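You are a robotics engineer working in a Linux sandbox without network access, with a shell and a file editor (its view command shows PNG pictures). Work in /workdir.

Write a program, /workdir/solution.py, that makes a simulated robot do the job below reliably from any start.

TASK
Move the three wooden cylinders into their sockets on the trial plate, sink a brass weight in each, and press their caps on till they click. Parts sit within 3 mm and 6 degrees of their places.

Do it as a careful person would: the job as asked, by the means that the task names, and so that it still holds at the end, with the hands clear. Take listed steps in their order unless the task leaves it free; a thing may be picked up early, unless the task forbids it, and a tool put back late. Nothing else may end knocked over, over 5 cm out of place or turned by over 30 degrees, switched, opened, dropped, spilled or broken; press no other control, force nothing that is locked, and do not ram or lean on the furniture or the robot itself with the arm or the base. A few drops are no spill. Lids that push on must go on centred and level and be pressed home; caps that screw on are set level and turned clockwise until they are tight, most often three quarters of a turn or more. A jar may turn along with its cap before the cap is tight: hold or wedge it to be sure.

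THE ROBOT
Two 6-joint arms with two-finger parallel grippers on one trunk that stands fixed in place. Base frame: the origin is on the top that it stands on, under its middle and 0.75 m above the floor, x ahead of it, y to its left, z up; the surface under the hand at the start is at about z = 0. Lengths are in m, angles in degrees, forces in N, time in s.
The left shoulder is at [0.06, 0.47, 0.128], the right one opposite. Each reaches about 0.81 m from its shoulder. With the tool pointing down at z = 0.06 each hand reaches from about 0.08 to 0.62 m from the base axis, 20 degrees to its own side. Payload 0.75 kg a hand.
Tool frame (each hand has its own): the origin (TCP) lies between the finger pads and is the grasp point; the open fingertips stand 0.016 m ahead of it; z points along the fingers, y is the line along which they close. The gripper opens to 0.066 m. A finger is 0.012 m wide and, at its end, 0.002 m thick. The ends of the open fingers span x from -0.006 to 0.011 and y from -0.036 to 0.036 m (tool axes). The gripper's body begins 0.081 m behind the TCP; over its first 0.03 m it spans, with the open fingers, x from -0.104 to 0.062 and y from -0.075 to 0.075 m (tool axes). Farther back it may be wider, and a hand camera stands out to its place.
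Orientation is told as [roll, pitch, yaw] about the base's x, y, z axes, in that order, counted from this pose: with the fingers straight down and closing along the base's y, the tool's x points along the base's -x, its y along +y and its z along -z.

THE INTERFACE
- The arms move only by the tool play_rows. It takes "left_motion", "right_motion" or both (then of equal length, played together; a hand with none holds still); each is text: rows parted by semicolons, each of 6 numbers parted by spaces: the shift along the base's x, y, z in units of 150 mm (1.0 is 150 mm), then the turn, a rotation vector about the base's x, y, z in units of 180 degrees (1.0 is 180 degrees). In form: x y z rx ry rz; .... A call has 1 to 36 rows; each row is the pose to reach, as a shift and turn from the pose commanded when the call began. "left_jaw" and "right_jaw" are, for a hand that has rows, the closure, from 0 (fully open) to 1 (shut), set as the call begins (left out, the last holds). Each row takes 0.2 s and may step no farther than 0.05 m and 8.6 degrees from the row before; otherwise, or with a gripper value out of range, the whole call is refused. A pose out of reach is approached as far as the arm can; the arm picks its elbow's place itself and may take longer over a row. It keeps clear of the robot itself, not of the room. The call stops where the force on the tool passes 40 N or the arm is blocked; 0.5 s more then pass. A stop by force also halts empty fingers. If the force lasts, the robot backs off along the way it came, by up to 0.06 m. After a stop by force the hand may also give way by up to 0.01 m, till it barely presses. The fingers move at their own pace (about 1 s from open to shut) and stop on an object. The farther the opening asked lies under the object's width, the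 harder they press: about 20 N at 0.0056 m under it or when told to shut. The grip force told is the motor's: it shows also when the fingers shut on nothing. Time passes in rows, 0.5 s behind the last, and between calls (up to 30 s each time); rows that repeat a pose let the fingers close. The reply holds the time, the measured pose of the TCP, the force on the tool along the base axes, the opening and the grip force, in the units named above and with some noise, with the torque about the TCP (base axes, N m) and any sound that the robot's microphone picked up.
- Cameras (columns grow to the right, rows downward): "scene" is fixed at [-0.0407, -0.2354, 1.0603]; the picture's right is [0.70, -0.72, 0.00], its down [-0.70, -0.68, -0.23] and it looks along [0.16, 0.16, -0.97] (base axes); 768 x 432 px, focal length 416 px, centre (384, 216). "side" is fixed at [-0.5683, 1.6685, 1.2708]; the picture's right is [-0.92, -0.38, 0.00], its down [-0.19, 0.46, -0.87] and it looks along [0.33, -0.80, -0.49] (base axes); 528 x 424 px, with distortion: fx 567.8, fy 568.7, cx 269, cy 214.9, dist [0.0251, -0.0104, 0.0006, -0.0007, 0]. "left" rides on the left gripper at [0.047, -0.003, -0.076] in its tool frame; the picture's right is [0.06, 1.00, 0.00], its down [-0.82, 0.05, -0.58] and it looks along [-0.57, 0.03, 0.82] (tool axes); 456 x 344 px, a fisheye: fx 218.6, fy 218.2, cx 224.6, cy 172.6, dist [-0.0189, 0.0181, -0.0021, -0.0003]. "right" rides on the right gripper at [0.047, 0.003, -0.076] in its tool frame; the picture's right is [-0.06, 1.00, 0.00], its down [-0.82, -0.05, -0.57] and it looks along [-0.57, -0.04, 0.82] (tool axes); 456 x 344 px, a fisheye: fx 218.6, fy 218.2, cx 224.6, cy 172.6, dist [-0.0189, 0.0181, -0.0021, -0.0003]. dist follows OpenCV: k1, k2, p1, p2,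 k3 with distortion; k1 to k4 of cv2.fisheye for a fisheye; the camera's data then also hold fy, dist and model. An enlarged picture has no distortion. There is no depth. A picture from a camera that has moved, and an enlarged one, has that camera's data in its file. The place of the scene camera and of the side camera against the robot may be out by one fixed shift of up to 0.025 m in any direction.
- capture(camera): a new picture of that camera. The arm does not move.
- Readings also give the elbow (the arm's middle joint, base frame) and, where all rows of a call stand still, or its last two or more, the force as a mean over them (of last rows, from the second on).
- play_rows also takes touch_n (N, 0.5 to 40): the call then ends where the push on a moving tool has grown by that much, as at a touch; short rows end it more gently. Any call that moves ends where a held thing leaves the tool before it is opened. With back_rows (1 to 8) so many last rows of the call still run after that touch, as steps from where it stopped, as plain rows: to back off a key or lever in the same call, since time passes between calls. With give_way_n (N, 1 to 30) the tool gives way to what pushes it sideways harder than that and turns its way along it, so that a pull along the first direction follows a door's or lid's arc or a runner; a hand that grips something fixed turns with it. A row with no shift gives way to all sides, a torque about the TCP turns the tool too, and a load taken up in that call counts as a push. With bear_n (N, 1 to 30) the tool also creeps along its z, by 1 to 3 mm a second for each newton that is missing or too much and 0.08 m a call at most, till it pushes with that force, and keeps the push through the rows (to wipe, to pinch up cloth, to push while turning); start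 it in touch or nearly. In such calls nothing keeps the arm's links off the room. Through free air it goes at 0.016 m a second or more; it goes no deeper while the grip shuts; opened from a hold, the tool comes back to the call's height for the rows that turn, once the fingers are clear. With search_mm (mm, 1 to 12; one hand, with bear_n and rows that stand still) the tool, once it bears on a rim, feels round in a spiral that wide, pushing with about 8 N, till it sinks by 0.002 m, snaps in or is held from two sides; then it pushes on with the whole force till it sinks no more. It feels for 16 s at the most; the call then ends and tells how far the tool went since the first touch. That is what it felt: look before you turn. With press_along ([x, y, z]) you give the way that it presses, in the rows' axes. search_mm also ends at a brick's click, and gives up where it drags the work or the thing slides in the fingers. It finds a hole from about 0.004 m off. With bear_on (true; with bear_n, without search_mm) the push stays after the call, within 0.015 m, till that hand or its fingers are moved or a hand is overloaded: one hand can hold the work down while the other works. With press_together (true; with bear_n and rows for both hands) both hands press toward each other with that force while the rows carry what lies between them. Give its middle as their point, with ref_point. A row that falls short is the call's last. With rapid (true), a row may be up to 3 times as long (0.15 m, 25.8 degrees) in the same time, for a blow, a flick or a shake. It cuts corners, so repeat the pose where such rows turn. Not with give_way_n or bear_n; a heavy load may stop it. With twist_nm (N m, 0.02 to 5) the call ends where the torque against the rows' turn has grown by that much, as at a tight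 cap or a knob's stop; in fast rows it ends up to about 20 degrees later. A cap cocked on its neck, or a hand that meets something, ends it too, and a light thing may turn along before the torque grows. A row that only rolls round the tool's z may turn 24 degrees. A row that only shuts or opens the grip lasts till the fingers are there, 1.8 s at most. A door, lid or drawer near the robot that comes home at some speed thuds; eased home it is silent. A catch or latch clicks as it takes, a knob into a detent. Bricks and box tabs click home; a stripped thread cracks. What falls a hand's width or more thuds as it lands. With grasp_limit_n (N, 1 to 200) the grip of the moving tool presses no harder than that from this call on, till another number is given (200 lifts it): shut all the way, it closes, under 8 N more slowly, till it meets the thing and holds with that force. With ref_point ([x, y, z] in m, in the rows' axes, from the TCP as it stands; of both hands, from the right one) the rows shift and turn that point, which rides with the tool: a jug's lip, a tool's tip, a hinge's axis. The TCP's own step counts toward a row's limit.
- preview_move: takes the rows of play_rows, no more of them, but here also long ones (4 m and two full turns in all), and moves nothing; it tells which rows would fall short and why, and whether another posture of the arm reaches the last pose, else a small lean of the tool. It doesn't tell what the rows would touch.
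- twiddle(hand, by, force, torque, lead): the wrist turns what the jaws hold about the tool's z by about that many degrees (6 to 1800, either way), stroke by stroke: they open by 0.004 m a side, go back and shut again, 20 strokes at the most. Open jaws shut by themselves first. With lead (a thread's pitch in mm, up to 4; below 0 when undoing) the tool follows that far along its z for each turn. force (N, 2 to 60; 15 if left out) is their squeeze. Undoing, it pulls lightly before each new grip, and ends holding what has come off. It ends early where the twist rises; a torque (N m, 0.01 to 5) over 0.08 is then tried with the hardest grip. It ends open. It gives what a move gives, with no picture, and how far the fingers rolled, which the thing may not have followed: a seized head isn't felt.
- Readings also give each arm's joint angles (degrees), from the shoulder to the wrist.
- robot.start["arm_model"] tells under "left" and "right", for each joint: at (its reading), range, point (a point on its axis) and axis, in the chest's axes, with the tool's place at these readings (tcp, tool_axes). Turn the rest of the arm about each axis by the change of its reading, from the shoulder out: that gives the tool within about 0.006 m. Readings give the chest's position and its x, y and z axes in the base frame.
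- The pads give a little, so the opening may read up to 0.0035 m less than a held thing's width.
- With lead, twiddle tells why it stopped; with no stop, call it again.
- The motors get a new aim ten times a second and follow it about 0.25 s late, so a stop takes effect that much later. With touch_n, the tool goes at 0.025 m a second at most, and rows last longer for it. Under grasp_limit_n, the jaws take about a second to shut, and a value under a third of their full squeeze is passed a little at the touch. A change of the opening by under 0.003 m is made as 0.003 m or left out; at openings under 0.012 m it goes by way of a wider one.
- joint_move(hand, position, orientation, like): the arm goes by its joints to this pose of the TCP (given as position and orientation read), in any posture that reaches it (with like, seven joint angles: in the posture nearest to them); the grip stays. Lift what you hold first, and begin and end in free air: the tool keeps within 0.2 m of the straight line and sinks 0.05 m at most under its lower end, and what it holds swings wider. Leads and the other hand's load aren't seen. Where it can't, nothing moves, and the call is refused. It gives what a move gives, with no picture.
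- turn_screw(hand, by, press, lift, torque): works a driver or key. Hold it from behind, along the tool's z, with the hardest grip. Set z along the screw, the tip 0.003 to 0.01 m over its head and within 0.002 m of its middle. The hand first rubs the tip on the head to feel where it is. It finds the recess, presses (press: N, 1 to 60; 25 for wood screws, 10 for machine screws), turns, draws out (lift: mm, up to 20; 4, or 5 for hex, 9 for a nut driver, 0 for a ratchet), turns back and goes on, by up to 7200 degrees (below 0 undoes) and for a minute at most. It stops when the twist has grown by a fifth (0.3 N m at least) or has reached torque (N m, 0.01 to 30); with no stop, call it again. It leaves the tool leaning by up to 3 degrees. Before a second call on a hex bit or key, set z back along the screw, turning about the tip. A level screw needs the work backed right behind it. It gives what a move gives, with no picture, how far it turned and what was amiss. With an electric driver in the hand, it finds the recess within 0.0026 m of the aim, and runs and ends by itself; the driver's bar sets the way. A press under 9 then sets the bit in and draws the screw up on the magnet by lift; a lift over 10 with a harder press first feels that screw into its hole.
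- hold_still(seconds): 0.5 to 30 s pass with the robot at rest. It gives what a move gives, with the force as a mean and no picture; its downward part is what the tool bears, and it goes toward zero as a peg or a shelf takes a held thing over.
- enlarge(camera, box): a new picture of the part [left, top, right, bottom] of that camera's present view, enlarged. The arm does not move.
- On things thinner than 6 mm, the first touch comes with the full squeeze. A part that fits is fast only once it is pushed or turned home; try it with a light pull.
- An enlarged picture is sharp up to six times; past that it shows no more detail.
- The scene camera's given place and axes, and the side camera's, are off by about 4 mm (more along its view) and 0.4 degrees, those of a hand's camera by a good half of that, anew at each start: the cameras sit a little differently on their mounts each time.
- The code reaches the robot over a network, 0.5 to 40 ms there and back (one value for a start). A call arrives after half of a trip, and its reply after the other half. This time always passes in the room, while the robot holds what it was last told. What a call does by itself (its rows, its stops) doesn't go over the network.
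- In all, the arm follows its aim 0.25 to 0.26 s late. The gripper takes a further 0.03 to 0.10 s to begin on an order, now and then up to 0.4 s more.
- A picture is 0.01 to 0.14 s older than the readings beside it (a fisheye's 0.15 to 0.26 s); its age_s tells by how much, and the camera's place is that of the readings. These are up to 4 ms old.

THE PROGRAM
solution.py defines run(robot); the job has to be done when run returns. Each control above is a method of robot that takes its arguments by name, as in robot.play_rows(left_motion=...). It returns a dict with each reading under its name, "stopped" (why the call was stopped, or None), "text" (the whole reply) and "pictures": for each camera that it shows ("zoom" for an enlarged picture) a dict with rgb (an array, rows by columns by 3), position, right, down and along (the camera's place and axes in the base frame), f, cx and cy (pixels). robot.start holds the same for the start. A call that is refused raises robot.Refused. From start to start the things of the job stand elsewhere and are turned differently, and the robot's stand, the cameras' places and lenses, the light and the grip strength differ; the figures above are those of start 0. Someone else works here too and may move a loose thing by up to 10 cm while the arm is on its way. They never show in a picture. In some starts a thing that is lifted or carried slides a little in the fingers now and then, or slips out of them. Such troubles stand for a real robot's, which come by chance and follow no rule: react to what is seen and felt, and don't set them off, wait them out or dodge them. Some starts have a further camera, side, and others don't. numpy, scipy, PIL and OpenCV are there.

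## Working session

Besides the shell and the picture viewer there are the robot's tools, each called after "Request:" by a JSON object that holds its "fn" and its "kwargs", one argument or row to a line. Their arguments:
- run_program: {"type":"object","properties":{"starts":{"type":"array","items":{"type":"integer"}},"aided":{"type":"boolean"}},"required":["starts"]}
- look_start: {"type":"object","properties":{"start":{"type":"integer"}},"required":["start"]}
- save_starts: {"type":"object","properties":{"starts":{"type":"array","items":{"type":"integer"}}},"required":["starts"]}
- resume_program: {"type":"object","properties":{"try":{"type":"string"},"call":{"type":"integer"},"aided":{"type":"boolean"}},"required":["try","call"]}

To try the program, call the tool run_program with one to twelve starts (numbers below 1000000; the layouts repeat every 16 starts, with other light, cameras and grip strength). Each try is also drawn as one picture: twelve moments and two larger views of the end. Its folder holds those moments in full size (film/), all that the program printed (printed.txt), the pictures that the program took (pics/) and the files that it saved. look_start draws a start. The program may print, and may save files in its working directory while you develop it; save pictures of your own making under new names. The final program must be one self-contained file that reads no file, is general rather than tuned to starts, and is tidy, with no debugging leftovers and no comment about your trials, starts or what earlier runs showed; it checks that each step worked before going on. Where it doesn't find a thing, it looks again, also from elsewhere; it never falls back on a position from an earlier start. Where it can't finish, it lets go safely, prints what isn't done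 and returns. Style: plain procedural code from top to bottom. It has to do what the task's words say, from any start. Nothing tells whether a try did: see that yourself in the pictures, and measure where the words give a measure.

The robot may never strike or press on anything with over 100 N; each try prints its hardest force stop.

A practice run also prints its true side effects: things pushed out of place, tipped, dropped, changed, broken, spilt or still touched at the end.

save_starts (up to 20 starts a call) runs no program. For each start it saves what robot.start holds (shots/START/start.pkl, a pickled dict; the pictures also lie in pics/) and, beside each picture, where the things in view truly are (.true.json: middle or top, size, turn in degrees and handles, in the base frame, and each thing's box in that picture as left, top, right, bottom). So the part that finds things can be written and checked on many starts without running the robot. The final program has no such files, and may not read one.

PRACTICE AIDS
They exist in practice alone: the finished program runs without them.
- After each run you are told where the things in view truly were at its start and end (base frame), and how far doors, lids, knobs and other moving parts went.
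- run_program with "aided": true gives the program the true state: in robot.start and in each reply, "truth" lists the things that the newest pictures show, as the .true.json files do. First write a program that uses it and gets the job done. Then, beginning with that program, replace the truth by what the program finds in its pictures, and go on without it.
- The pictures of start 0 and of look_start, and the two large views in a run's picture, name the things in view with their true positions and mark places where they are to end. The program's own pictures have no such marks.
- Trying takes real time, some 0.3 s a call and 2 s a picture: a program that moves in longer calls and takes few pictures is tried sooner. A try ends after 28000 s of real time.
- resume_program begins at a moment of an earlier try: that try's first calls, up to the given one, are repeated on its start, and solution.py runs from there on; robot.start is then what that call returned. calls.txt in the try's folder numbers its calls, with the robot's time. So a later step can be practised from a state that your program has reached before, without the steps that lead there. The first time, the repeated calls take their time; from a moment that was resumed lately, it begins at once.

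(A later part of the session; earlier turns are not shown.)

```bash
cd /workdir && cat src/10_head.py src/20_models.py src/30_pictures.py
```

```text
"""Cylinder trial: tubes into their sockets, a weight into each, then the caps.

The scene camera maps the table. The arms are soft and read some degrees off, so
every grasp and every fit is steered by the hand's camera: models of the plate,
the parts and the fingers are fitted to the edges in its pictures.
Lengths are in metres and angles in radians unless a name says otherwise.
"""
import time
from contextlib import suppress
from itertools import combinations, product

import cv2
import numpy as np
from scipy.interpolate import BSpline
from scipy.spatial import ConvexHull
from scipy.spatial.transform import Rotation

MM = 0.001
DEG = np.pi / 180
UP = np.array([0.0, 0.0, 1.0])
HANDS = ("left", "right")

# The parts, each from large to small.
SIZES = ("large", "medium", "small")
RADIUS = {"tube": (0.026, 0.022, 0.018), "weight": (0.0151, 0.0119, 0.0089), "cap": (0.0265, 0.0225, 0.0185)}
HEIGHT = {"tube": (0.18, 0.15, 0.12), "weight": (0.051,) * 3, "cap": (0.032,) * 3}
NECK_STEP, NECK_HEIGHT = 0.003, 0.014
BORE_PLAY, BORE_DEPTH = 0.0008, 0.0377
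CHAMFER, CAP_WALL = 0.001, 0.003

# The plate, with its origin under the middle socket and y toward the red one.
PLATE_BACK, PLATE_FRONT, PLATE_HALF, PLATE_TOP = -0.055, 0.0497, 0.1498, 0.008
SOCKET_PITCH, SOCKET_PLAY, SOCKET_WALL, SOCKET_TOP, SOCKET_CHAMFER = 0.095, 0.001, 0.0054, 0.0278, 0.0015
SOCKET_COLOURS = ("red", "yellow", "blue")

# A finger's sections in tool axes: x from, x to, y from, y to (beyond half the opening), z.
FINGER_TIP = (-0.00164, 0.00815, 0.0, 0.00217, 0.016)
FINGER_ROOT = (-0.0268, 0.02255, 0.0069, 0.0326, -0.055)


# ---------------------------------------------------------------- geometry

def unit(v):
    return v / np.maximum(np.linalg.norm(v, axis=-1, keepdims=True), 1e-12)


def turn(vector):
    return Rotation.from_rotvec(vector).as_matrix()


def turn_vector(matrix):
    return Rotation.from_matrix(matrix).as_rotvec()


def swing(a, b):
    """The shortest rotation that takes direction a to direction b."""
    axis = np.cross(a, b)
    return turn(unit(axis) * np.arctan2(np.linalg.norm(axis), a @ b))


def about(axis, angle):
    """The rotation about the base's axis "x", "y" or "z", for one angle or an array of them."""
    k, i, j = np.roll([0, 1, 2], -"xyz".index(axis))
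    rot = np.zeros((*np.shape(angle), 3, 3))
    rot[..., k, k] = 1
    rot[..., i, i] = rot[..., j, j] = np.cos(angle)
    rot[..., j, i], rot[..., i, j] = np.sin(angle), -np.sin(angle)
    return rot


def pose(at, rot=np.eye(3)):
    matrix = np.zeros((*np.shape(at)[:-1], 4, 4))
    matrix[..., :3, :3], matrix[..., :3, 3], matrix[..., 3, 3] = rot, at, 1
    return matrix


def raised(frame, height):
    return pose(frame[:3, 3] + np.multiply.outer(height, UP), frame[:3, :3])


def carry(frame, points):
    return points @ frame[:3, :3].T + frame[:3, 3]


def nudge(frame, step):
    """A pose shifted by step[:3] and turned about its own origin by step[3:]."""
    return pose(frame[:3, 3] + step[:3], turn(step[3:]) @ frame[:3, :3])


def gap(frame, goal):
    """The step that nudges frame onto goal."""
    return np.r_[goal[:3, 3] - frame[:3, 3], turn_vector(goal[:3, :3] @ frame[:3, :3].T)]


def ramp(x, zero, one):
    return np.clip((x - zero) / (one - zero), 0, 1)


# ---------------------------------------------------------------- models of the things

# Every face of a model, with the material that it shows.
FACES = {"table": "grey", "wood": "wood", "shoulder": "wood", "rim": "wood", "bore": "wood",
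         "brass": "brass", "crown": "brass", "skirt": "grey", "lid": "grey", "hollow": "grey", "paper": "grey",
         "plate": "black", "finger": "black", "knuckle": "black", "red": "red", "yellow": "yellow", "blue": "blue"}
CHAMFERED = ("rim", "crown", "lid")
FILM = 1e-5
SHADE_OF_GRIPPER = 0.17


def ring(face, inner, outer, low, high, y=0.0):
    return {"face": face, "inner": inner, "outer": outer, "low": low, "high": high, "centre": np.array([0, y, 0])}


def block(face, first, second):
    """The solid between two rectangles, each given as x from, x to, y from, y to, z."""
    corners = np.array([(x, y, z) for x0, x1, y0, y1, z in (first, second)
                        for x, y in ((x0, y0), (x1, y0), (x1, y1), (x0, y1))])
    return {"face": face, "corners": corners, "planes": np.unique(ConvexHull(corners).equations.round(9), axis=0)}


def make_part(kind, size, frame):
    r, h = RADIUS[kind][size], HEIGHT[kind][size]
    if kind == "tube":
        bore, neck, shoulder, floor = RADIUS["weight"][size] + BORE_PLAY, r - NECK_STEP, h - NECK_HEIGHT, h - BORE_DEPTH
        solids = [ring("wood", 0, r - CHAMFER, 0, CHAMFER), ring("wood", bore, r, CHAMFER, shoulder),
                  ring("shoulder", neck, r, shoulder, shoulder + FILM), ring("wood", bore, neck, shoulder, h - CHAMFER),
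                  ring("rim", bore + CHAMFER, neck - CHAMFER, h, h + FILM),
                  ring("bore", bore - FILM, bore + CHAMFER, floor, h), ring("bore", 0, bore, floor - MM, floor)]
    elif kind == "weight":
        solids = [ring("brass", 0, r - CHAMFER, 0, h), ring("brass", 0, r, CHAMFER, h - CHAMFER),
                  ring("crown", 0, r - CHAMFER, h, h + FILM)]
    else:
        hollow, roof = r - CAP_WALL, h - CAP_WALL
        solids = [ring("skirt", 0, r - CHAMFER, roof, h), ring("skirt", hollow, r, 0, h - CHAMFER),
                  ring("lid", 0, r - CHAMFER, h, h + FILM), ring("lid", hollow, r, -FILM, 0),
                  ring("hollow", hollow - FILM, hollow, 0, roof), ring("hollow", 0, hollow, roof - FILM, roof)]
    return {"kind": kind, "size": size, "radius": r, "height": h, "pose": frame, "solids": solids}


def make_plate(frame):
    outline = (PLATE_BACK, PLATE_FRONT, -PLATE_HALF, PLATE_HALF)
    solids = [block("plate", (*outline, 0), (*outline, PLATE_TOP))]
    for size, colour in enumerate(SOCKET_COLOURS):
        inner, y = RADIUS["tube"][size] + SOCKET_PLAY, (1 - size) * SOCKET_PITCH
        lip = SOCKET_TOP - SOCKET_CHAMFER
        solids += [ring(colour, inner, inner + SOCKET_WALL, PLATE_TOP, lip, y),
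                   ring(colour, inner + SOCKET_CHAMFER, inner + SOCKET_WALL, lip, SOCKET_TOP, y)]
    return {"kind": "plate", "pose": frame, "solids": solids}


def make_fingers(frame, opening):
    solids = []
    for side in (-1, 1):
        sections = [(x0, x1, side * (opening / 2 + y0), side * (opening / 2 + y1), z) for x0, x1, y0, y1, z in
                    (FINGER_TIP, FINGER_ROOT, (0.0, 0.03, 0.005, 0.036, -0.04), (-0.06, 0.032, 0.005, 0.036, -0.08))]
        solids += [block("finger", *sections[:2]), block("knuckle", *sections[2:])]
    return {"kind": "fingers", "pose": frame, "solids": solids, "in_hand": True}


def make_post(foot, head, radius):
    axis = np.subtract(head, foot)
    height = np.linalg.norm(axis)
    return {"kind": "post", "radius": radius, "height": height, "pose": pose(foot, swing(UP, unit(axis + 1e-9))),
            "solids": [ring("knuckle", 0, radius, 0, height)]}


def hit(solid, eye, rays):
    """How far each ray runs from the eye until it meets the solid (all in the solid's axes)."""
    with np.errstate(divide="ignore", invalid="ignore"):
        if "planes" in solid:
            slope = solid["planes"][:, :3] @ rays.T
            run = -(solid["planes"] @ np.r_[eye, 1])[:, None] / slope
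            enter, leave = np.where(slope < 0, run, -np.inf).max(0), np.where(slope > 0, run, np.inf).min(0)
        else:
            eye = eye - solid["centre"]
            flat = rays[:, 0] ** 2 + rays[:, 1] ** 2
            nearest = -(rays[:, :2] @ eye[:2]) / flat
            miss = eye[:2] @ eye[:2] - nearest ** 2 * flat
            outer, inner = (np.sqrt((solid[key] ** 2 - miss) / flat) for key in ("outer", "inner"))
            low, high = ((solid[key] - eye[2]) / rays[:, 2] for key in ("low", "high"))
            enter = np.maximum(nearest - outer, np.minimum(low, high))
            leave = np.minimum(nearest + outer, np.maximum(low, high))
            enter = np.where(abs(enter - nearest) < inner, nearest + inner, enter)
        return np.where((enter < leave) & (enter > 0), enter, np.inf)


def cast(things, eye, rays):
    """For each ray, the distance to what it meets first, and that thing's number and face."""
    depth, owner, face = np.full(len(rays), 9.0), np.full(len(rays), -1), np.full(len(rays), "table", "U8")
    for number, thing in enumerate(things):
        rot = thing["pose"][:3, :3]
        local_eye, local_rays = (eye - thing["pose"][:3, 3]) @ rot, rays @ rot
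        near = np.arange(len(rays))
        if "radius" in thing:
            middle = UP * thing["height"] / 2 - local_eye
            reach = thing["radius"] ** 2 + thing["height"] ** 2 / 4
            near = near[middle @ middle - (local_rays @ middle) ** 2 < 1.01 * reach]
        for solid in thing["solids"]:
            run = hit(solid, local_eye, local_rays[near])
            first = run < depth[near]
            depth[near[first]], owner[near[first]], face[near[first]] = run[first], number, solid["face"]
    return depth, owner, face


def contour(solid, eye, spacing):
    """Points and tangents along every curve of a solid that may show as an edge."""
    lines, curves = [], []
    if "planes" in solid:
        c = solid["corners"]
        for i in range(4):
            lines += [(c[i], c[(i + 1) % 4]), (c[i + 4], c[(i + 1) % 4 + 4]), (c[i], c[i + 4])]
    else:
        centre, levels = solid["centre"], {round(solid["low"], 4), round(solid["high"], 4)}
        for radius in {solid["inner"], solid["outer"]} - {0}:
            for z in levels:
                count = int(np.clip(2 * np.pi * radius / spacing / np.linalg.norm(centre + z * UP - eye), 12, 90))
                a = np.arange(count) * 2 * np.pi / count
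                curves.append((centre + np.c_[radius * np.cos(a), radius * np.sin(a), np.full(count, z)],
                               np.c_[-np.sin(a), np.cos(a), np.zeros(count)]))
        x, y = (eye - centre)[:2]
        if np.hypot(x, y) > solid["outer"]:
            for a in np.arctan2(y, x) + np.array([-1, 1]) * np.arccos(solid["outer"] / np.hypot(x, y)):
                foot = centre + solid["outer"] * np.array([np.cos(a), np.sin(a), 0])
                lines.append((foot + solid["low"] * UP, foot + solid["high"] * UP))
    for a, b in lines:
        count = int(min(np.linalg.norm(unit(a - eye) - unit(b - eye)) / spacing, 40))
        share = (np.arange(count)[:, None] + 0.5) * np.linalg.norm(a - eye)
        share /= share + (np.arange(count, 0, -1)[:, None] - 0.5) * np.linalg.norm(b - eye)
        curves.append((a + share * (b - a), np.tile(unit(b - a), (count, 1))))
    return curves


def expected_edges(things, wanted, eye, spacing):
    """The visible edges of the wanted things, as points with normals that lead off the face."""
    points, tangents, owner, face = [], [], [], []
    for number in wanted:
        frame = things[number]["pose"]
        for solid in things[number]["solids"]:
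            if solid["face"] not in ("bore", "hollow", "knuckle"):
                for p, t in contour(solid, (eye - frame[:3, 3]) @ frame[:3, :3], spacing):
                    points.append(carry(frame, p))
                    tangents.append(t @ frame[:3, :3].T)
                    owner += [number] * len(p)
                    face += [solid["face"]] * len(p)
    points, owner, face = np.vstack(points), np.array(owner), np.array(face)
    normals = unit(np.cross(np.vstack(tangents), points - eye))
    rays = unit(np.vstack([points - 1e-4 * normals, points + 1e-4 * normals]) - eye)
    depth, met, met_face = (a.reshape(2, -1) for a in cast(things, eye, rays))
    on = (met == owner) & (met_face == face)
    beyond = np.where(on[0], met_face[1], met_face[0])
    keep = (on[0] != on[1]) & (np.where(on[0], depth[1], depth[0]) > np.linalg.norm(points - eye, axis=1) - MM)
    keep &= ~(np.isin(beyond, (*CHAMFERED, "shoulder", "knuckle")) & (met[0] == met[1]))
    keep &= ~(np.isin(face, ("brass", "skirt")) & (beyond == "finger"))
    keep &= ~(np.isin(face, ("plate", "finger")) & ~np.isin(beyond, ("table", "paper")))
    edges = {"point": points, "normal": np.where(on[0, :, None], normals, -normals), "owner": owner, "face": face,
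             "beyond": beyond, "shaded": np.linalg.norm(points - eye, axis=1) < SHADE_OF_GRIPPER}
    return some(edges, keep)


def some(edges, rows):
    return {key: value[rows] for key, value in edges.items()}


# ---------------------------------------------------------------- pictures

PICTURE_AGE = 0.2


def camera_pose(picture):
    axes = np.array([picture["right"], picture["down"], picture["along"]]).T
    return pose(picture["position"], Rotation.from_matrix(axes).as_matrix())


def grey_of(picture):
    """The colour that the grey table and walls have in a whole picture."""
    rgb = picture["rgb"][::3, ::3].reshape(-1, 3).astype(float)
    rgb = rgb[(rgb.max(1) > 0.5 * np.percentile(rgb.max(1), 80)) & (np.ptp(rgb, axis=1) < 0.45 * rgb.max(1))]
    tint = np.median(rgb / rgb.mean(1, keepdims=True), axis=0)
    return tint * np.median(rgb.mean(1))


def make_view(picture, grey):
    """A picture with its colours scaled so that the table is about (1, 1, 1)."""
    image = cv2.GaussianBlur((picture["rgb"] / grey).astype(np.float32), (0, 0), 0.7)
    return {"image": image, "grey": grey, "focal": np.array([picture["f"], picture.get("fy", picture["f"])]),
            "centre": np.array([picture["cx"], picture["cy"]]) - 0.5,
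            "fisheye": picture["dist"] if picture.get("model") == "fisheye" else None}


def take_view(robot, name):
    time.sleep(PICTURE_AGE)
    picture = robot.capture(camera=name)["pictures"][name]
    return dict(make_view(picture, grey_of(picture)), name=name)


def take_zoom(robot, view, camera, points):
    """An enlarged view of the place where these points show."""
    size = np.array(view["image"].shape[1::-1])
    uv = np.clip(pixels(view, camera, points)[0], 0, size)
    half = np.maximum(np.ptp(uv, axis=0) / 2, size / 12)
    middle = np.clip((uv.min(0) + uv.max(0)) / 2, half, size - half)
    box = [int(round(value)) for value in (*(middle - half), *(middle + half))]
    return make_view(robot.enlarge(camera=view["name"], box=box)["pictures"]["zoom"], view["grey"])


def pixels(view, camera, points):
    """Where points show in a view, and whether they lie within it."""
    local = (points - camera[:3, 3]) @ camera[:3, :3]
    off = np.maximum(np.hypot(local[..., 0], local[..., 1]), 1e-9)
    angle = np.arctan2(off, local[..., 2])
    if view["fisheye"] is None:
        scale = 1 / np.maximum(local[..., 2], 1e-4)
    else:
        scale = angle * np.polyval([*view["fisheye"][::-1], 1], angle ** 2) / off
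    uv = local[..., :2] * scale[..., None] * view["focal"] + view["centre"]
    rows, columns = view["image"].shape[:2]
    inside = (uv[..., 0] > 1) & (uv[..., 0] < columns - 2) & (uv[..., 1] > 1) & (uv[..., 1] < rows - 2)
    return uv, inside & (angle < 60 * DEG)


def colours(view, camera, points):
    uv, inside = pixels(view, camera, points)
    flat = np.resize(uv.astype(np.float32), (inside.size // 1000 + 1, 1000, 2))
    rgb = cv2.remap(view["image"], flat, None, cv2.INTER_LINEAR, borderMode=cv2.BORDER_REPLICATE)
    return rgb.reshape(-1, 3)[:inside.size].reshape(*inside.shape, 3), inside


def tone(rgb):
    """Brightness, red over green, and green over blue."""
    total = rgb[..., 0] + rgb[..., 1] + rgb[..., 2] + 0.06
    return total / 3, (rgb[..., 0] - rgb[..., 1]) / total, (rgb[..., 1] - rgb[..., 2]) / total


def likeness(material, rgb):
    """How well colours suit a material, from 0 to 1."""
    light, red, gold = tone(rgb)
    if material == "black":
        return ramp(light, 0.65, 0.45) * ramp(np.hypot(red, gold) * light, 0.07, 0.04)
    if material == "grey":
        return ramp(light, 0.4, 0.6) * ramp(np.hypot(red, gold), 0.08, 0.045)
    if material == "red":
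        return ramp(red, 0.15, 0.25) * ramp(gold, 0.15, 0.08) * ramp(light, 0.12, 0.22)
    if material == "blue":
        return ramp(gold, -0.07, -0.13) * ramp(light, 0.1, 0.2)
    warm = ramp(red, 0.3, 0.22) * ramp(light, 0.12, 0.25)
    if material == "yellow":
        return warm * ramp(gold, 0.18, 0.27)
    if material == "brass":
        return warm * ramp(gold - 0.7 * red, 0.075, 0.115)
    if material == "pale brass":
        return warm * ramp(gold - 0.7 * red, 0.03, 0.06)
    return warm * ramp(gold, 0.035, 0.07) * ramp(red, 0.01, 0.035) * ramp(gold - 0.7 * red, 0.14, 0.1)


def edge_quality(face, beyond, inner, outer, shaded=False):
    """How well the colours on both sides suit an edge from a face to what lies beyond, from 0 to 1."""
    material = "pale brass" if face == "brass" and FACES[beyond] == "grey" else FACES[face]
    (light, red, gold), (light_out, red_out, gold_out) = tone(inner), tone(outer)
    step, hue = np.log(light / light_out), np.hypot(red - red_out, gold - gold_out)
    if material == "black":
        change = ramp(-step, 0.3, 0.7)
    elif beyond in ("bore", "hollow"):
        change = ramp(step, 0.1, 0.35)
    elif face == "lid":
        change = np.maximum(ramp(abs(step) if shaded else step, 0.02, 0.12), ramp(hue, 0.04, 0.08))
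    elif face == "skirt":
        change = np.maximum(ramp(abs(step), 0.04, 0.2), ramp(hue, 0.04, 0.08))
    elif material == FACES[beyond]:
        change = ramp(abs(step), 0.03, 0.15)
    else:
        change = np.maximum(ramp(hue, 0.03, 0.07), ramp(step, 0.6, 1.0))
        if FACES[beyond] in ("grey", "black"):
            change = change * (1 - 0.8 * likeness(FACES[face], outer))
    return likeness(material, inner) * change


def edge_qualities(edges, inner, outer):
    quality = np.zeros(inner.shape[:-1])
    for face, beyond, shaded in set(zip(edges["face"], edges["beyond"], edges["shaded"])):
        rows = (edges["face"] == face) & (edges["beyond"] == beyond) & (edges["shaded"] == shaded)
        quality[rows] = edge_quality(face, beyond, inner[rows], outer[rows], shaded)
    return quality


def find_edges(views, camera, edges, reach):
    """Look across each expected edge, up to the angle reach, in the sharpest view that shows it.

    Gives the angle by which it lies off, how good it is (-1: not in view) and the angle of a pixel there.
    """
    count = len(edges["point"])
    offset, quality, grain = np.zeros(count), np.full(count, -1.0), np.ones(count)
    rays = unit(edges["point"] - camera[:3, 3])
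    for view in sorted(views, key=lambda v: -v["focal"][0]):
        step = max(0.8 / view["focal"][0], reach / 14)
        half = max(int(np.ceil(reach / step)), 2)
        across = np.arange(-half - 4, half + 5) * step
        rows = np.nonzero((quality < 0) & pixels(view, camera, edges["point"])[1])[0]
        line = camera[:3, 3] + rays[rows, None] + across[:, None] * edges["normal"][rows, None]
        rgb, inside = colours(view, camera, line)
        rows, rgb = rows[inside.all(1)], rgb[inside.all(1)]
        slope = np.linalg.norm(rgb[:, 4:-2] - rgb[:, 2:-4], axis=2)
        before, here, after = slope[:, :-2], slope[:, 1:-1], slope[:, 2:]
        inner, outer = (rgb[:, 1:-7] + rgb[:, 2:-6]) / 2, (rgb[:, 6:-2] + rgb[:, 7:-1]) / 2
        good = edge_qualities(some(edges, rows), inner, outer) * (here >= before) * (here > after)
        merit = good * here / (here + 0.1) * np.exp(-(across[4:-4] / (half * step)) ** 2)
        best = np.arange(len(rows)), merit.argmax(1)
        fine = (after - before)[best] / np.maximum(2 * (2 * here - before - after)[best], 1e-6)
        offset[rows] = across[4:-4][best[1]] + step * np.clip(fine, -0.5, 0.5)
        quality[rows], grain[rows] = good[best], 1 / view["focal"][0]
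    return offset, quality, grain


def fit(views, camera, things, freedom, reaches, spacing=0.016, head_start=0):
    """Fit the camera and the things to the edges in views that were taken from one place.

    freedom maps "camera" or a thing's number to the covariance of its pose; what it does not name stays,
    and things in the hand move with the camera. The things get their new poses, the share of their
    edges that were found ("support") and the number in view ("shown").
    head_start is how far the camera has been moved from its expected pose already.
    Gives the camera's pose and covariance.
    """
    camera = {"pose": camera}
    bodies = [camera if key == "camera" else things[key] for key in freedom]
    stiffness = np.zeros((6 * len(bodies),) * 2)
    for k, covariance in enumerate(freedom.values()):
        stiffness[6 * k:6 * k + 6, 6 * k:6 * k + 6] = np.linalg.inv(covariance)
    in_hand = np.array([thing.get("in_hand", False) for thing in things])
    wanted = [n for n, thing in enumerate(things) if n in freedom or ("camera" in freedom and not in_hand[n])]
    moved = np.zeros(len(stiffness))
    moved[:6] = head_start
    for reach in reaches:
        eye = camera["pose"][:3, 3]
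        edges = expected_edges(things, wanted, eye, spacing)
        offset, quality, grain = find_edges(views, camera["pose"], edges, reach)
        distance = np.linalg.norm(edges["point"] - eye, axis=1)
        axes = np.array([thing["pose"][:3, 2] for thing in things])[edges["owner"]]
        chamfer_in_view = np.isin(edges["face"], CHAMFERED) * np.maximum(-(axes * edges["normal"]).sum(1), 0)
        faint = np.isin(edges["face"], ("shoulder", "rim")) & np.isin(edges["beyond"], ("wood", "bore"))
        noise = np.hypot(0.6 * grain, (0.15 * MM + 1.5 * CHAMFER * np.maximum(chamfer_in_view, faint)) / distance)
        trust = ramp(quality, 0.2, 0.8) * (~faint | (reach <= reaches[-2]))
        columns = []
        for key, body in zip(freedom, bodies):
            share = -1.0 * ~in_hand[edges["owner"]] if key == "camera" else edges["owner"] == key
            lever = np.cross(edges["point"] - body["pose"][:3, 3], edges["normal"])
            columns.append(np.c_[edges["normal"], lever] * (share / distance)[:, None])
        slope, step = np.hstack(columns), np.zeros(len(moved))
        for width in np.geomspace(reach, reach / 8, 8):
            rest = offset - slope @ step
            weight = trust / noise ** 2 / (1 + (rest / np.maximum(width, 2 * noise)) ** 2) ** 2
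            normal = slope.T @ (slope * weight[:, None]) + stiffness
            step = np.linalg.solve(normal, slope.T @ (weight * offset) - stiffness @ moved)
        moved += step
        before = camera["pose"]
        for k, body in enumerate(bodies):
            body["pose"] = nudge(body["pose"], step[6 * k:6 * k + 6])
        for number in np.nonzero(in_hand)[0]:
            things[number]["pose"] = camera["pose"] @ np.linalg.inv(before) @ things[number]["pose"]
    leeway = CHAMFER * (1.25 + chamfer_in_view) / distance
    found = (quality > 0.3) & (abs(offset - slope @ step) < np.maximum(1.5 * grain, leeway))
    like_table = (edges["face"] == "skirt") & (edges["beyond"] == "table") & (abs(axes[:, 2]) > 0.5)
    firm = (~faint | (edges["beyond"] == "bore")) & ~like_table
    for number in wanted:
        shown = (edges["owner"] == number) & (quality >= 0) & firm
        things[number].update(shown=int(shown.sum()), support=found[shown].sum() / max(shown.sum(), 1))
    covariance = np.linalg.inv(normal)
    for k, body in enumerate(bodies):
        body["covariance"] = covariance[6 * k:6 * k + 6, 6 * k:6 * k + 6]
    return camera["pose"], camera.get("covariance")


def spread(sideways, upward, lean, spin):
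    """The covariance of a pose, from standard deviations in mm and degrees."""
    return np.diag(np.array([sideways * MM, sideways * MM, upward * MM, lean * DEG, lean * DEG, spin * DEG]) ** 2)


def aim(view, camera, things, wanted, reach):
    """Turn a camera, by up to the angle reach each way, until the wanted things lie on their colours."""
    eye = camera[:3, 3]
    edges = expected_edges(things, wanted, eye, 0.03)
    edges = some(edges, pixels(view, camera, edges["point"])[1] & (edges["beyond"] != "bore"))
    if len(edges["point"]) == 0:
        return camera
    edges = some(edges, slice(None, None, len(edges["point"]) // 150 + 1))
    rays, margin = unit(edges["point"] - eye), 0.6 * DEG
    middle = unit(rays.mean(0))
    side = unit(np.cross(middle, camera[:3, 1]))
    grid = np.arange(-round(reach / margin / 1.4), round(reach / margin / 1.4) + 1) * margin * 1.4
    rolls = np.arange(-int(reach / DEG / 2.5), int(reach / DEG / 2.5) + 1) * 2.5 * DEG
    trials = np.stack(np.meshgrid(grid, grid, rolls), -1).reshape(-1, 3) @ [side, np.cross(middle, side), middle]
    inner, outer = (colours(view, camera, eye + (turn(trials) @ (rays + s * edges["normal"]).T).transpose(2, 0, 1))[0]
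                    for s in (-margin, margin))
    merit = edge_qualities(edges, inner, outer).mean(0) - 0.04 * (np.linalg.norm(trials, axis=1) / reach) ** 2
    return nudge(camera, np.r_[0, 0, 0, -trials[merit.argmax()]])
```

```bash
cd /workdir && cat src/40_finding.py src/50_arms.py
```

```text
# ---------------------------------------------------------------- finding things in a picture

LEAFLET_HALF, LEAFLET_HEIGHT, LEAFLET_RUN, LEAFLET_DEPTH = 0.21, 0.265, 0.134, 0.2
LEAFLET = block("paper", (0, LEAFLET_DEPTH, -LEAFLET_HALF, LEAFLET_HALF, 0),
                (LEAFLET_RUN, LEAFLET_DEPTH, -LEAFLET_HALF, LEAFLET_HALF, LEAFLET_HEIGHT))
LOOK_ALIKES = {"tube": ("wood", "shoulder", "rim", "bore"), "weight": ("brass", "crown", "yellow"),
               "cap": ("skirt", "lid", "hollow", "paper")}
ON_TABLE = spread(6, 0.05, 0.02, 5)


def table_grid(centre, half_x, half_y, step):
    x, y = np.meshgrid(np.arange(-half_x, half_x + step, step), np.arange(-half_y, half_y + step, step))
    return np.stack([x + centre[0], y + centre[1], np.zeros_like(x)], -1).reshape(-1, 3)


def circle(count):
    a = np.arange(count) * 2 * np.pi / count
    return np.c_[np.cos(a), np.sin(a), np.zeros(count)]


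def peaks(places, merit, apart, least, most):
    """The numbers of the best places that lie apart from each other."""
    found, merit = [], merit.copy()
    while len(found) < most and len(merit) and merit.max() > least:
        found.append(merit.argmax())
        merit[np.linalg.norm(places - places[found[-1]], axis=1) < apart] = -1
    return found


def spot_plate(view, camera):
    """The plate, roughly, from the row of its three coloured rings; None if they do not show."""
    grid = table_grid((0.3, 0), 0.35, 0.5, 0.003) + SOCKET_TOP * UP

    def ring_merit(size, centres):
        radius = RADIUS["tube"][size] + SOCKET_PLAY + SOCKET_WALL / 2
        on, off = (likeness(SOCKET_COLOURS[size], colours(view, camera, centres[:, None] + r * circle(12))[0]).mean(1)
                   for r in (radius, radius + 0.015))
        return on - off

    rings = [(size, grid[n]) for size in range(3) for n in peaks(grid, ring_merit(size, grid), 0.03, 0.15, 6)]
    best, plate = 0.9, None
    for (size, centre), (other_size, other) in combinations(rings, 2):
        pitch = (centre - other) / max(other_size - size, 0.01)
        if abs(np.linalg.norm(pitch) - SOCKET_PITCH) < 0.0125:
            centres = centre + np.outer(size - np.arange(3), pitch)
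            merit = sum(ring_merit(k, centres[k:k + 1])[0] for k in range(3))
            if merit > best:
                best, plate = merit, make_plate(pose(centres[1] * [1, 1, 0], about("z", np.arctan2(-pitch[0], pitch[1]))))
    return plate


def spot_leaflet(view, camera):
    """The pose of the middle of the leaflet's front edge, from the border of its bright sheet, or None."""
    share = np.linspace(0.06, 0.94, 9)[:, None]
    slope, side = np.array([LEAFLET_RUN, 0, LEAFLET_HEIGHT]), np.array([0, 1, 0])
    border = np.vstack([(2 * share - 1) * LEAFLET_HALF * side, 0.7 * share[::2] * slope + LEAFLET_HALF * side,
                        0.7 * share[::2] * slope - LEAFLET_HALF * side])
    outward = np.repeat([-unit(slope), side, -side], [9, 5, 5], axis=0)
    paper = dict(view, image=cv2.morphologyEx(view["image"], cv2.MORPH_CLOSE, np.ones((3, 3))))
    best, at, yaw = 0, np.array([0.5, 0, 0]), 0.0
    for half, step, margin, yaws in ((0.3, 0.012, 0.016, np.arange(-18, 19, 3)), (0.02, 0.004, 0.008, range(-3, 4))):
        grid, best = table_grid(at, half, half, step), 0
        for trial in yaw + np.array(yaws) * DEG:
            (inner, seen), (outer, _) = (colours(paper, camera, grid[:, None] + (border + s * outward) @ about("z", trial).T)
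                                         for s in (-margin, margin))
            light = tone(inner)[0]
            merit = (seen * ramp(light, 1.0, 1.2) * ramp(light / tone(outer)[0], 1.08, 1.3)
                     * likeness("grey", inner) * ramp(tone(outer)[0], 0.3, 0.6)).mean(1)
            if merit.max() > best:
                best, at, yaw = merit.max(), grid[merit.argmax()], trial
    return pose(at, about("z", yaw)) if best > 0.3 else None


def is_lying(frame):
    return abs(frame[2, 2]) < 0.5


def is_upright(frame):
    return frame[2, 2] >= 0.5


def middle_of(part):
    return carry(part["pose"], part["height"] / 2 * UP)


def end_for_end(part):
    return dict(part, pose=part["pose"] @ pose(part["height"] * UP, about("x", np.pi)))


def rest_poses(kind, size, lying):
    """The poses in which a part may rest with its middle over the origin."""
    if not lying:
        return np.eye(4)[None]
    rot = about("z", np.arange(24) * np.pi / 24) @ about("y", np.pi / 2)
    return pose(RADIUS[kind][size] * UP - rot[..., 2] * HEIGHT[kind][size] / 2, rot)


def off_plate(plate, places):
    """How far places lie outside the plate."""
    local = (places - plate["pose"][:3, 3]) @ plate["pose"][:3, :2] - ((PLATE_FRONT + PLATE_BACK) / 2, 0)
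    return (abs(local) - ((PLATE_FRONT - PLATE_BACK) / 2, PLATE_HALF)).max(-1)


def ground(plate, centre, half_x, half_y, step):
    """A grid of places on the table or the plate."""
    places = table_grid(centre, half_x, half_y, step)
    return places + np.outer(off_plate(plate, places) < 0, PLATE_TOP * UP)


def outline_merits(view, camera, kind, size, places, lying):
    """How well the outline of a part would suit the view, for each of its rest poses at each of these places."""
    radius, height, eye = RADIUS[kind][size], HEIGHT[kind][size], camera[:3, 3]
    face = {"tube": "wood", "weight": "brass", "cap": "skirt" if lying else "lid"}[kind]
    rgb, seen = colours(view, camera, places + UP * (radius if lying else height if kind == "cap" else 0.6 * height))
    rows = np.nonzero(seen & (likeness(FACES[face], rgb) > 0.1))[0]
    pixel = np.linalg.norm(places[rows] - eye, axis=1)[:, None, None] / view["focal"][0]
    margin = np.maximum(0.004 if kind == "tube" else 0.0025, 1.4 * pixel)
    frames = rest_poses(kind, size, lying)
    merits = np.zeros((len(frames), len(places)))
    for frame, merit in zip(frames, merits):
        axis, feet = frame[:3, 2], places[rows, None] + frame[:3, 3]
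        left = unit(np.cross(axis, feet - eye))
        away, eye_level = np.cross(left, axis), (eye - feet) @ axis / height
        arc = (np.arange(7) - 3) * np.pi / 7
        angle, level = np.r_[arc, arc, (np.pi / 2, -np.pi / 2) * 3], np.repeat([0, 1, 0.2, 0.5, 0.8], [7, 7, 2, 2, 2])
        far_half = np.where(level == 0, eye_level < 0, eye_level > 1)
        outward = (np.cos(angle) * np.where(far_half, 1, -1))[..., None] * away + np.sin(angle)[:, None] * left
        if face == "lid":
            outward, level = outward[:, :14], np.ones(14)
        points = feet + level[:, None] * height * axis + radius * outward
        if lying:
            outward = unit(outward + 2 * (np.cos(angle) * (2 * level - 1))[:, None] * axis)
        (inner, _), (outer, seen) = (colours(view, camera, points + s * margin * outward) for s in (-1, 1))
        merit[rows] = np.where(seen, edge_quality(face, "table", inner, outer), 0.3).mean(1)
    return merits


def fit_loose(view, camera, others, kind, size, places, lying, fallen):
    """Fits of a part that stands or lies at the most likely of these places; one that has fallen may be turned over."""
    merits, fits = outline_merits(view, camera, kind, size, places, lying), []
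    for n in peaks(places, merits.max(0), 0.015, 0.35, 3):
        part = make_part(kind, size, pose(places[n]) @ rest_poses(kind, size, lying)[merits[:, n].argmax()])
        distance = np.linalg.norm(middle_of(part) - camera[:3, 3])
        trials = [part, end_for_end(part)] if fallen and kind != "weight" else [part]
        for trial in trials:
            fit([view], camera, [trial, *others], {0: ON_TABLE}, np.array([6, 3, 1.5]) * MM / distance, 0.003 / distance)
        fits.append(max(trials, key=lambda trial: trial["shown"] * (trial["support"] - 0.5)))
    return [part for part in fits if part["shown"] >= 20]


def presence(view, camera, part, others):
    """The share of a part that is in view with nothing alike behind it, and the share of that which has its colour."""
    eye, radius, height = camera[:3, 3], part["radius"], part["height"]
    levels = np.linspace(0.15, 0.95, 5)[:, None, None] * height * UP
    inner, outer = (carry(part["pose"], (r * circle(8) + levels).reshape(-1, 3)) for r in (0.65 * radius, radius + 0.006))
    _, owner, _ = cast([part, *others], eye, unit(np.vstack([inner, outer]) - eye))
    rgb, inside = colours(view, camera, inner)
    behind = cast(others, eye, unit(inner - eye))[2]
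    visible = (owner[:len(inner)] == 0) & inside & ~np.isin(behind, LOOK_ALIKES[part["kind"]])
    if part["kind"] == "cap":
        light_beside = np.median(tone(colours(view, camera, outer[owner[len(inner):] != 0])[0])[0])
        suits = likeness("grey", rgb) * ramp(tone(rgb)[0] / light_beside, 1.05, 1.25)
    else:
        suits = likeness("wood" if part["kind"] == "tube" else "brass", rgb)
    return visible.mean(), suits[visible].sum() / max(visible.sum(), 1)


# ---------------------------------------------------------------- the arms

SHOULDER = {"left": np.array([0.06, 0.47, 0.128]), "right": np.array([0.06, -0.47, 0.128])}
UPPER_ARM, FOREARM, HAND_LENGTH, LONGEST_REACH = 0.30585, 0.3, 0.1997, 0.578
JOINT_RANGE = np.array([[-150, -85, 0, -100, 15, -160], [150, 77, 158, 100, 121, 160]]) * DEG
TOOL_DOWN = np.diag([-1.0, 1.0, -1.0])
FULL_OPENING = 0.066
FRICTION_LAG, STIFFEST_LAG = np.array([0.22, 0.7, 0.45, 0.15, 0.12, 0.2]) * DEG, 2.5 * DEG
JOINT_STIFFNESS = np.array([200, 200, 300, 150, 150, 50])
FIRST_DOUBT = np.diag([*np.radians([1.2, 0.7, 0.7, 3, 2, 3.5]), 12 * MM, 12 * MM]) ** 2
DOUBT_PER_RADIAN = np.diag([*np.radians([0.15, 0.15, 0.15, 0.3, 0.3, 0.3]), 0.5 * MM, 0.5 * MM]) ** 2
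MOST_ROWS = 36

# The longest shift and turn in one row.
BRISK, CALM, GENTLE = (0.035, 7 * DEG), (0.014, 3 * DEG), (0.005, 1 * DEG)


def forward(hand, joints):
    """The tool's pose for these joint angles."""
    q = np.moveaxis(joints, -1, 0)
    forearm = about("z", q[0]) @ about("y", q[1] + q[2])
    rot = forearm @ about("z", q[3]) @ about("y", q[4]) @ about("z", q[5])
    return pose(elbow_place(hand, joints) + FOREARM * forearm[..., 2] + HAND_LENGTH * rot[..., 2], rot)


def elbow_place(hand, joints):
    return SHOULDER[hand] + UPPER_ARM * (about("z", joints[..., 0]) @ about("y", joints[..., 1]))[..., 2]


def wrist_place(tool):
    return tool[..., :3, 3] - HAND_LENGTH * tool[..., :3, 2]


def inverse(hand, tool):
    """The joint angles, elbow up, for this pose of the tool."""
    x, y, z = np.moveaxis(wrist_place(tool) - SHOULDER[hand], -1, 0)
    elbow = np.arccos(np.clip((x * x + y * y + z * z - UPPER_ARM ** 2 - FOREARM ** 2) / (2 * UPPER_ARM * FOREARM), -1, 1))
    shoulder = np.arctan2(np.hypot(x, y), z) - np.arctan2(FOREARM * np.sin(elbow), UPPER_ARM + FOREARM * np.cos(elbow))
    waist = np.arctan2(y, x)
    m = about("y", -shoulder - elbow) @ about("z", -waist) @ tool[..., :3, :3]
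    return np.stack([waist, shoulder, elbow, np.arctan2(m[..., 1, 2], m[..., 0, 2]),
                     np.arccos(np.clip(m[..., 2, 2], -1, 1)), np.arctan2(m[..., 2, 1], -m[..., 2, 0])], -1)


def read_tool(hand, reply):
    rot = Rotation.from_euler("xyz", reply[hand + "_orientation"], degrees=True).as_matrix()
    return pose(reply[hand + "_position"], rot @ TOOL_DOWN)


def make_arm(robot, hand):
    """An arm's state.

    joints are the angles as read; the true ones lie off by offsets, and the whole arm stands off in the map
    by shift. doubt is the covariance of both.
    The command leads the joints by sag, and by FRICTION_LAG in the sense in which they last ran.
    mount is the camera's pose in tool axes, and grip that of the held part.
    """
    tool = read_tool(hand, robot.start)
    return {"robot": robot, "hand": hand, "command": tool, "joints": inverse(hand, tool),
            "opening": robot.start[hand + "_opening"], "sag": np.zeros(6), "sense": np.zeros(6),
            "offsets": np.zeros(6), "shift": np.zeros(3), "doubt": FIRST_DOUBT,
            "mount": np.linalg.inv(tool) @ camera_pose(robot.start["pictures"][hand]),
            "held": None, "grip": None, "clicked": False}


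def true_tool(arm):
    return pose(arm["shift"]) @ forward(arm["hand"], arm["joints"] + arm["offsets"])


def joints_for(arm, tools):
    """The joint angles, as they would read, for true poses of the tool."""
    return inverse(arm["hand"], pose(-arm["shift"]) @ tools) - arm["offsets"]


def lead(arm):
    """How far the command of each joint is ahead of it, beyond the sag."""
    return inverse(arm["hand"], arm["command"]) - arm["joints"] - arm["sag"]


def joint_slopes(arm, local):
    """How a pose that is fixed in tool axes changes with each joint."""
    frames = forward(arm["hand"], arm["joints"] + arm["offsets"] + 1e-5 * np.eye(7, 6)) @ local
    return np.array([gap(frames[6], frame) for frame in frames[:6]]).T / 1e-5


def play(arm, commands, opening=None):
    """Play one call of commanded poses and take in its readings; a stop raises RuntimeError."""
    hand = arm["hand"]
    rows = [gap(arm["command"], command) / np.repeat([0.15, np.pi], 3) for command in commands]
    order = {hand + "_motion": "; ".join(" ".join(f"{value:.6f}" for value in row) for row in rows)}
    if opening is not None:
        order[hand + "_jaw"] = float(np.clip(1 - opening / FULL_OPENING, 0, 1))
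    reply = arm["robot"].play_rows(**order)
    tool = read_tool(hand, reply)
    joints = inverse(hand, tool)
    drift = DOUBT_PER_RADIAN * (np.linalg.norm(joints - arm["joints"]) + 0.3) ** 2
    arm.update(command=commands[-1], joints=joints, doubt=arm["doubt"] + drift,
               opening=reply[hand + "_opening"], push=reply[hand + "_contact_force"][2],
               clicked=arm["clicked"] or "snap" in reply["text"] or "click" in reply["text"])
    if reply["stopped"]:
        arm["command"] = tool
        raise RuntimeError(reply["stopped"])


def set_opening(arm, opening):
    """Move the fingers and wait until they have come to rest."""
    play(arm, [arm["command"]] * 2, opening)
    for _ in range(4):
        before = arm["opening"]
        play(arm, [arm["command"]])
        if abs(arm["opening"] - before) < 0.4 * MM:
            break


def follow(arm, poses, pace, in_touch=False):
    """Take the tool through true poses, with the command leading by what sag and friction take."""
    hand = arm["hand"]
    path = np.vstack([arm["joints"], joints_for(arm, poses)])
    tools = forward(hand, path)
    lengths = np.cumsum([0] + [max(np.linalg.norm(gap(a, b).reshape(2, 3), axis=1) / pace)
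                               for a, b in zip(tools, tools[1:])])
    count = int(lengths[-1]) + 3
    strides = np.minimum(np.minimum(np.arange(count), np.arange(count)[::-1]) + 1, 3)
    stations = np.cumsum(np.r_[0, strides]) / strides.sum() * lengths[-1]
    path = np.array([np.interp(stations, lengths, angles) for angles in path.T]).T
    commands = []
    for before, joints in zip(path, path[1:]):
        arm["sense"] = np.clip(arm["sense"] + (joints - before) / (0.05 * DEG), -1, 1)
        goal = forward(hand, joints + arm["sag"] + arm["sense"] * FRICTION_LAG)
        last = commands[-1] if commands else arm["command"]
        step = gap(last, goal)
        pieces = int(max(np.linalg.norm(step.reshape(2, 3), axis=1) / (0.048, 8.4 * DEG))) + 1
        commands += [nudge(last, step * (k + 1) / pieces) for k in range(pieces)]
    for first in range(0, len(commands), MOST_ROWS):
        play(arm, commands[first:first + MOST_ROWS])
    if not in_touch:
        arm["sag"] += 0.7 * (lead(arm) - arm["sense"] * FRICTION_LAG)


def move(arm, goal, pace, in_touch=False):
    """Take the tool along a straight line to a true pose."""
    start = true_tool(arm)
    line = [nudge(start, gap(start, goal) * share) for share in np.linspace(0, 1, 9)[1:]]
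    follow(arm, np.array(line), pace, in_touch)


def settle(arm, goal, near):
    """Move to a true pose, and again while the tool has come to rest farther off than near."""
    for attempt in range(4):
        off = gap(true_tool(arm), goal)
        if np.linalg.norm(off[:3]) < near and np.linalg.norm(off[3:5]) < 1 * DEG:
            break
        move(arm, goal, GENTLE if attempt else CALM)


def step_joints(arm, change, rows=1):
    """Change the command of single joints, so that the others stay stuck where they are."""
    joints = inverse(arm["hand"], arm["command"])
    play(arm, forward(arm["hand"], np.linspace(joints, joints + change, rows + 1)[1:]))


def wrist_change(arm, local, place):
    """The turn of the wrist that brings a point, given in tool axes, over a place; and how far off it is."""
    off = (place - carry(true_tool(arm), local))[:2]
    change = np.linalg.solve(joint_slopes(arm, pose(local))[:2, 3:5], off)
    return np.r_[0, 0, 0, np.clip(change, -1.5 * DEG, 1.5 * DEG), 0], np.linalg.norm(off)


def trim(arm, local, place, near):
    """Bring a point, given in tool axes, over a place with the wrist alone, whose joints stick the least."""
    ease = -0.7 * arm["sense"] * FRICTION_LAG * [1, 1, 1, 0, 0, 0]
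    for attempt in range(14):
        change, off = wrist_change(arm, local, place)
        if off < near + attempt * 0.1 * MM and not ease.any():
            break
        step_joints(arm, 0.8 * change + ease)
        ease, arm["sense"] = np.zeros(6), np.zeros(6)


def lower(arm, depth):
    """Sink by depth with the shoulder alone; False if the tool comes to rest on something before that."""
    goal, start, most_lead = true_tool(arm)[2, 3] - depth, arm["joints"][1], STIFFEST_LAG
    lever = -joint_slopes(arm, np.eye(4))[2, 1]
    shoulder = np.eye(6)[1]
    step_joints(arm, shoulder * (0.8 * FRICTION_LAG[1] - lead(arm)[1] + 0.005 / lever), 4)
    while true_tool(arm)[2, 3] > goal:
        if arm["joints"][1] > start + 0.002 / lever:
            most_lead = min(most_lead, lead(arm)[1] + 0.9 * DEG)
        if lead(arm)[1] > most_lead:
            return False
        step_joints(arm, shoulder * 0.002 / lever, 2)
    arm["sense"][1] = 1
    return True
```

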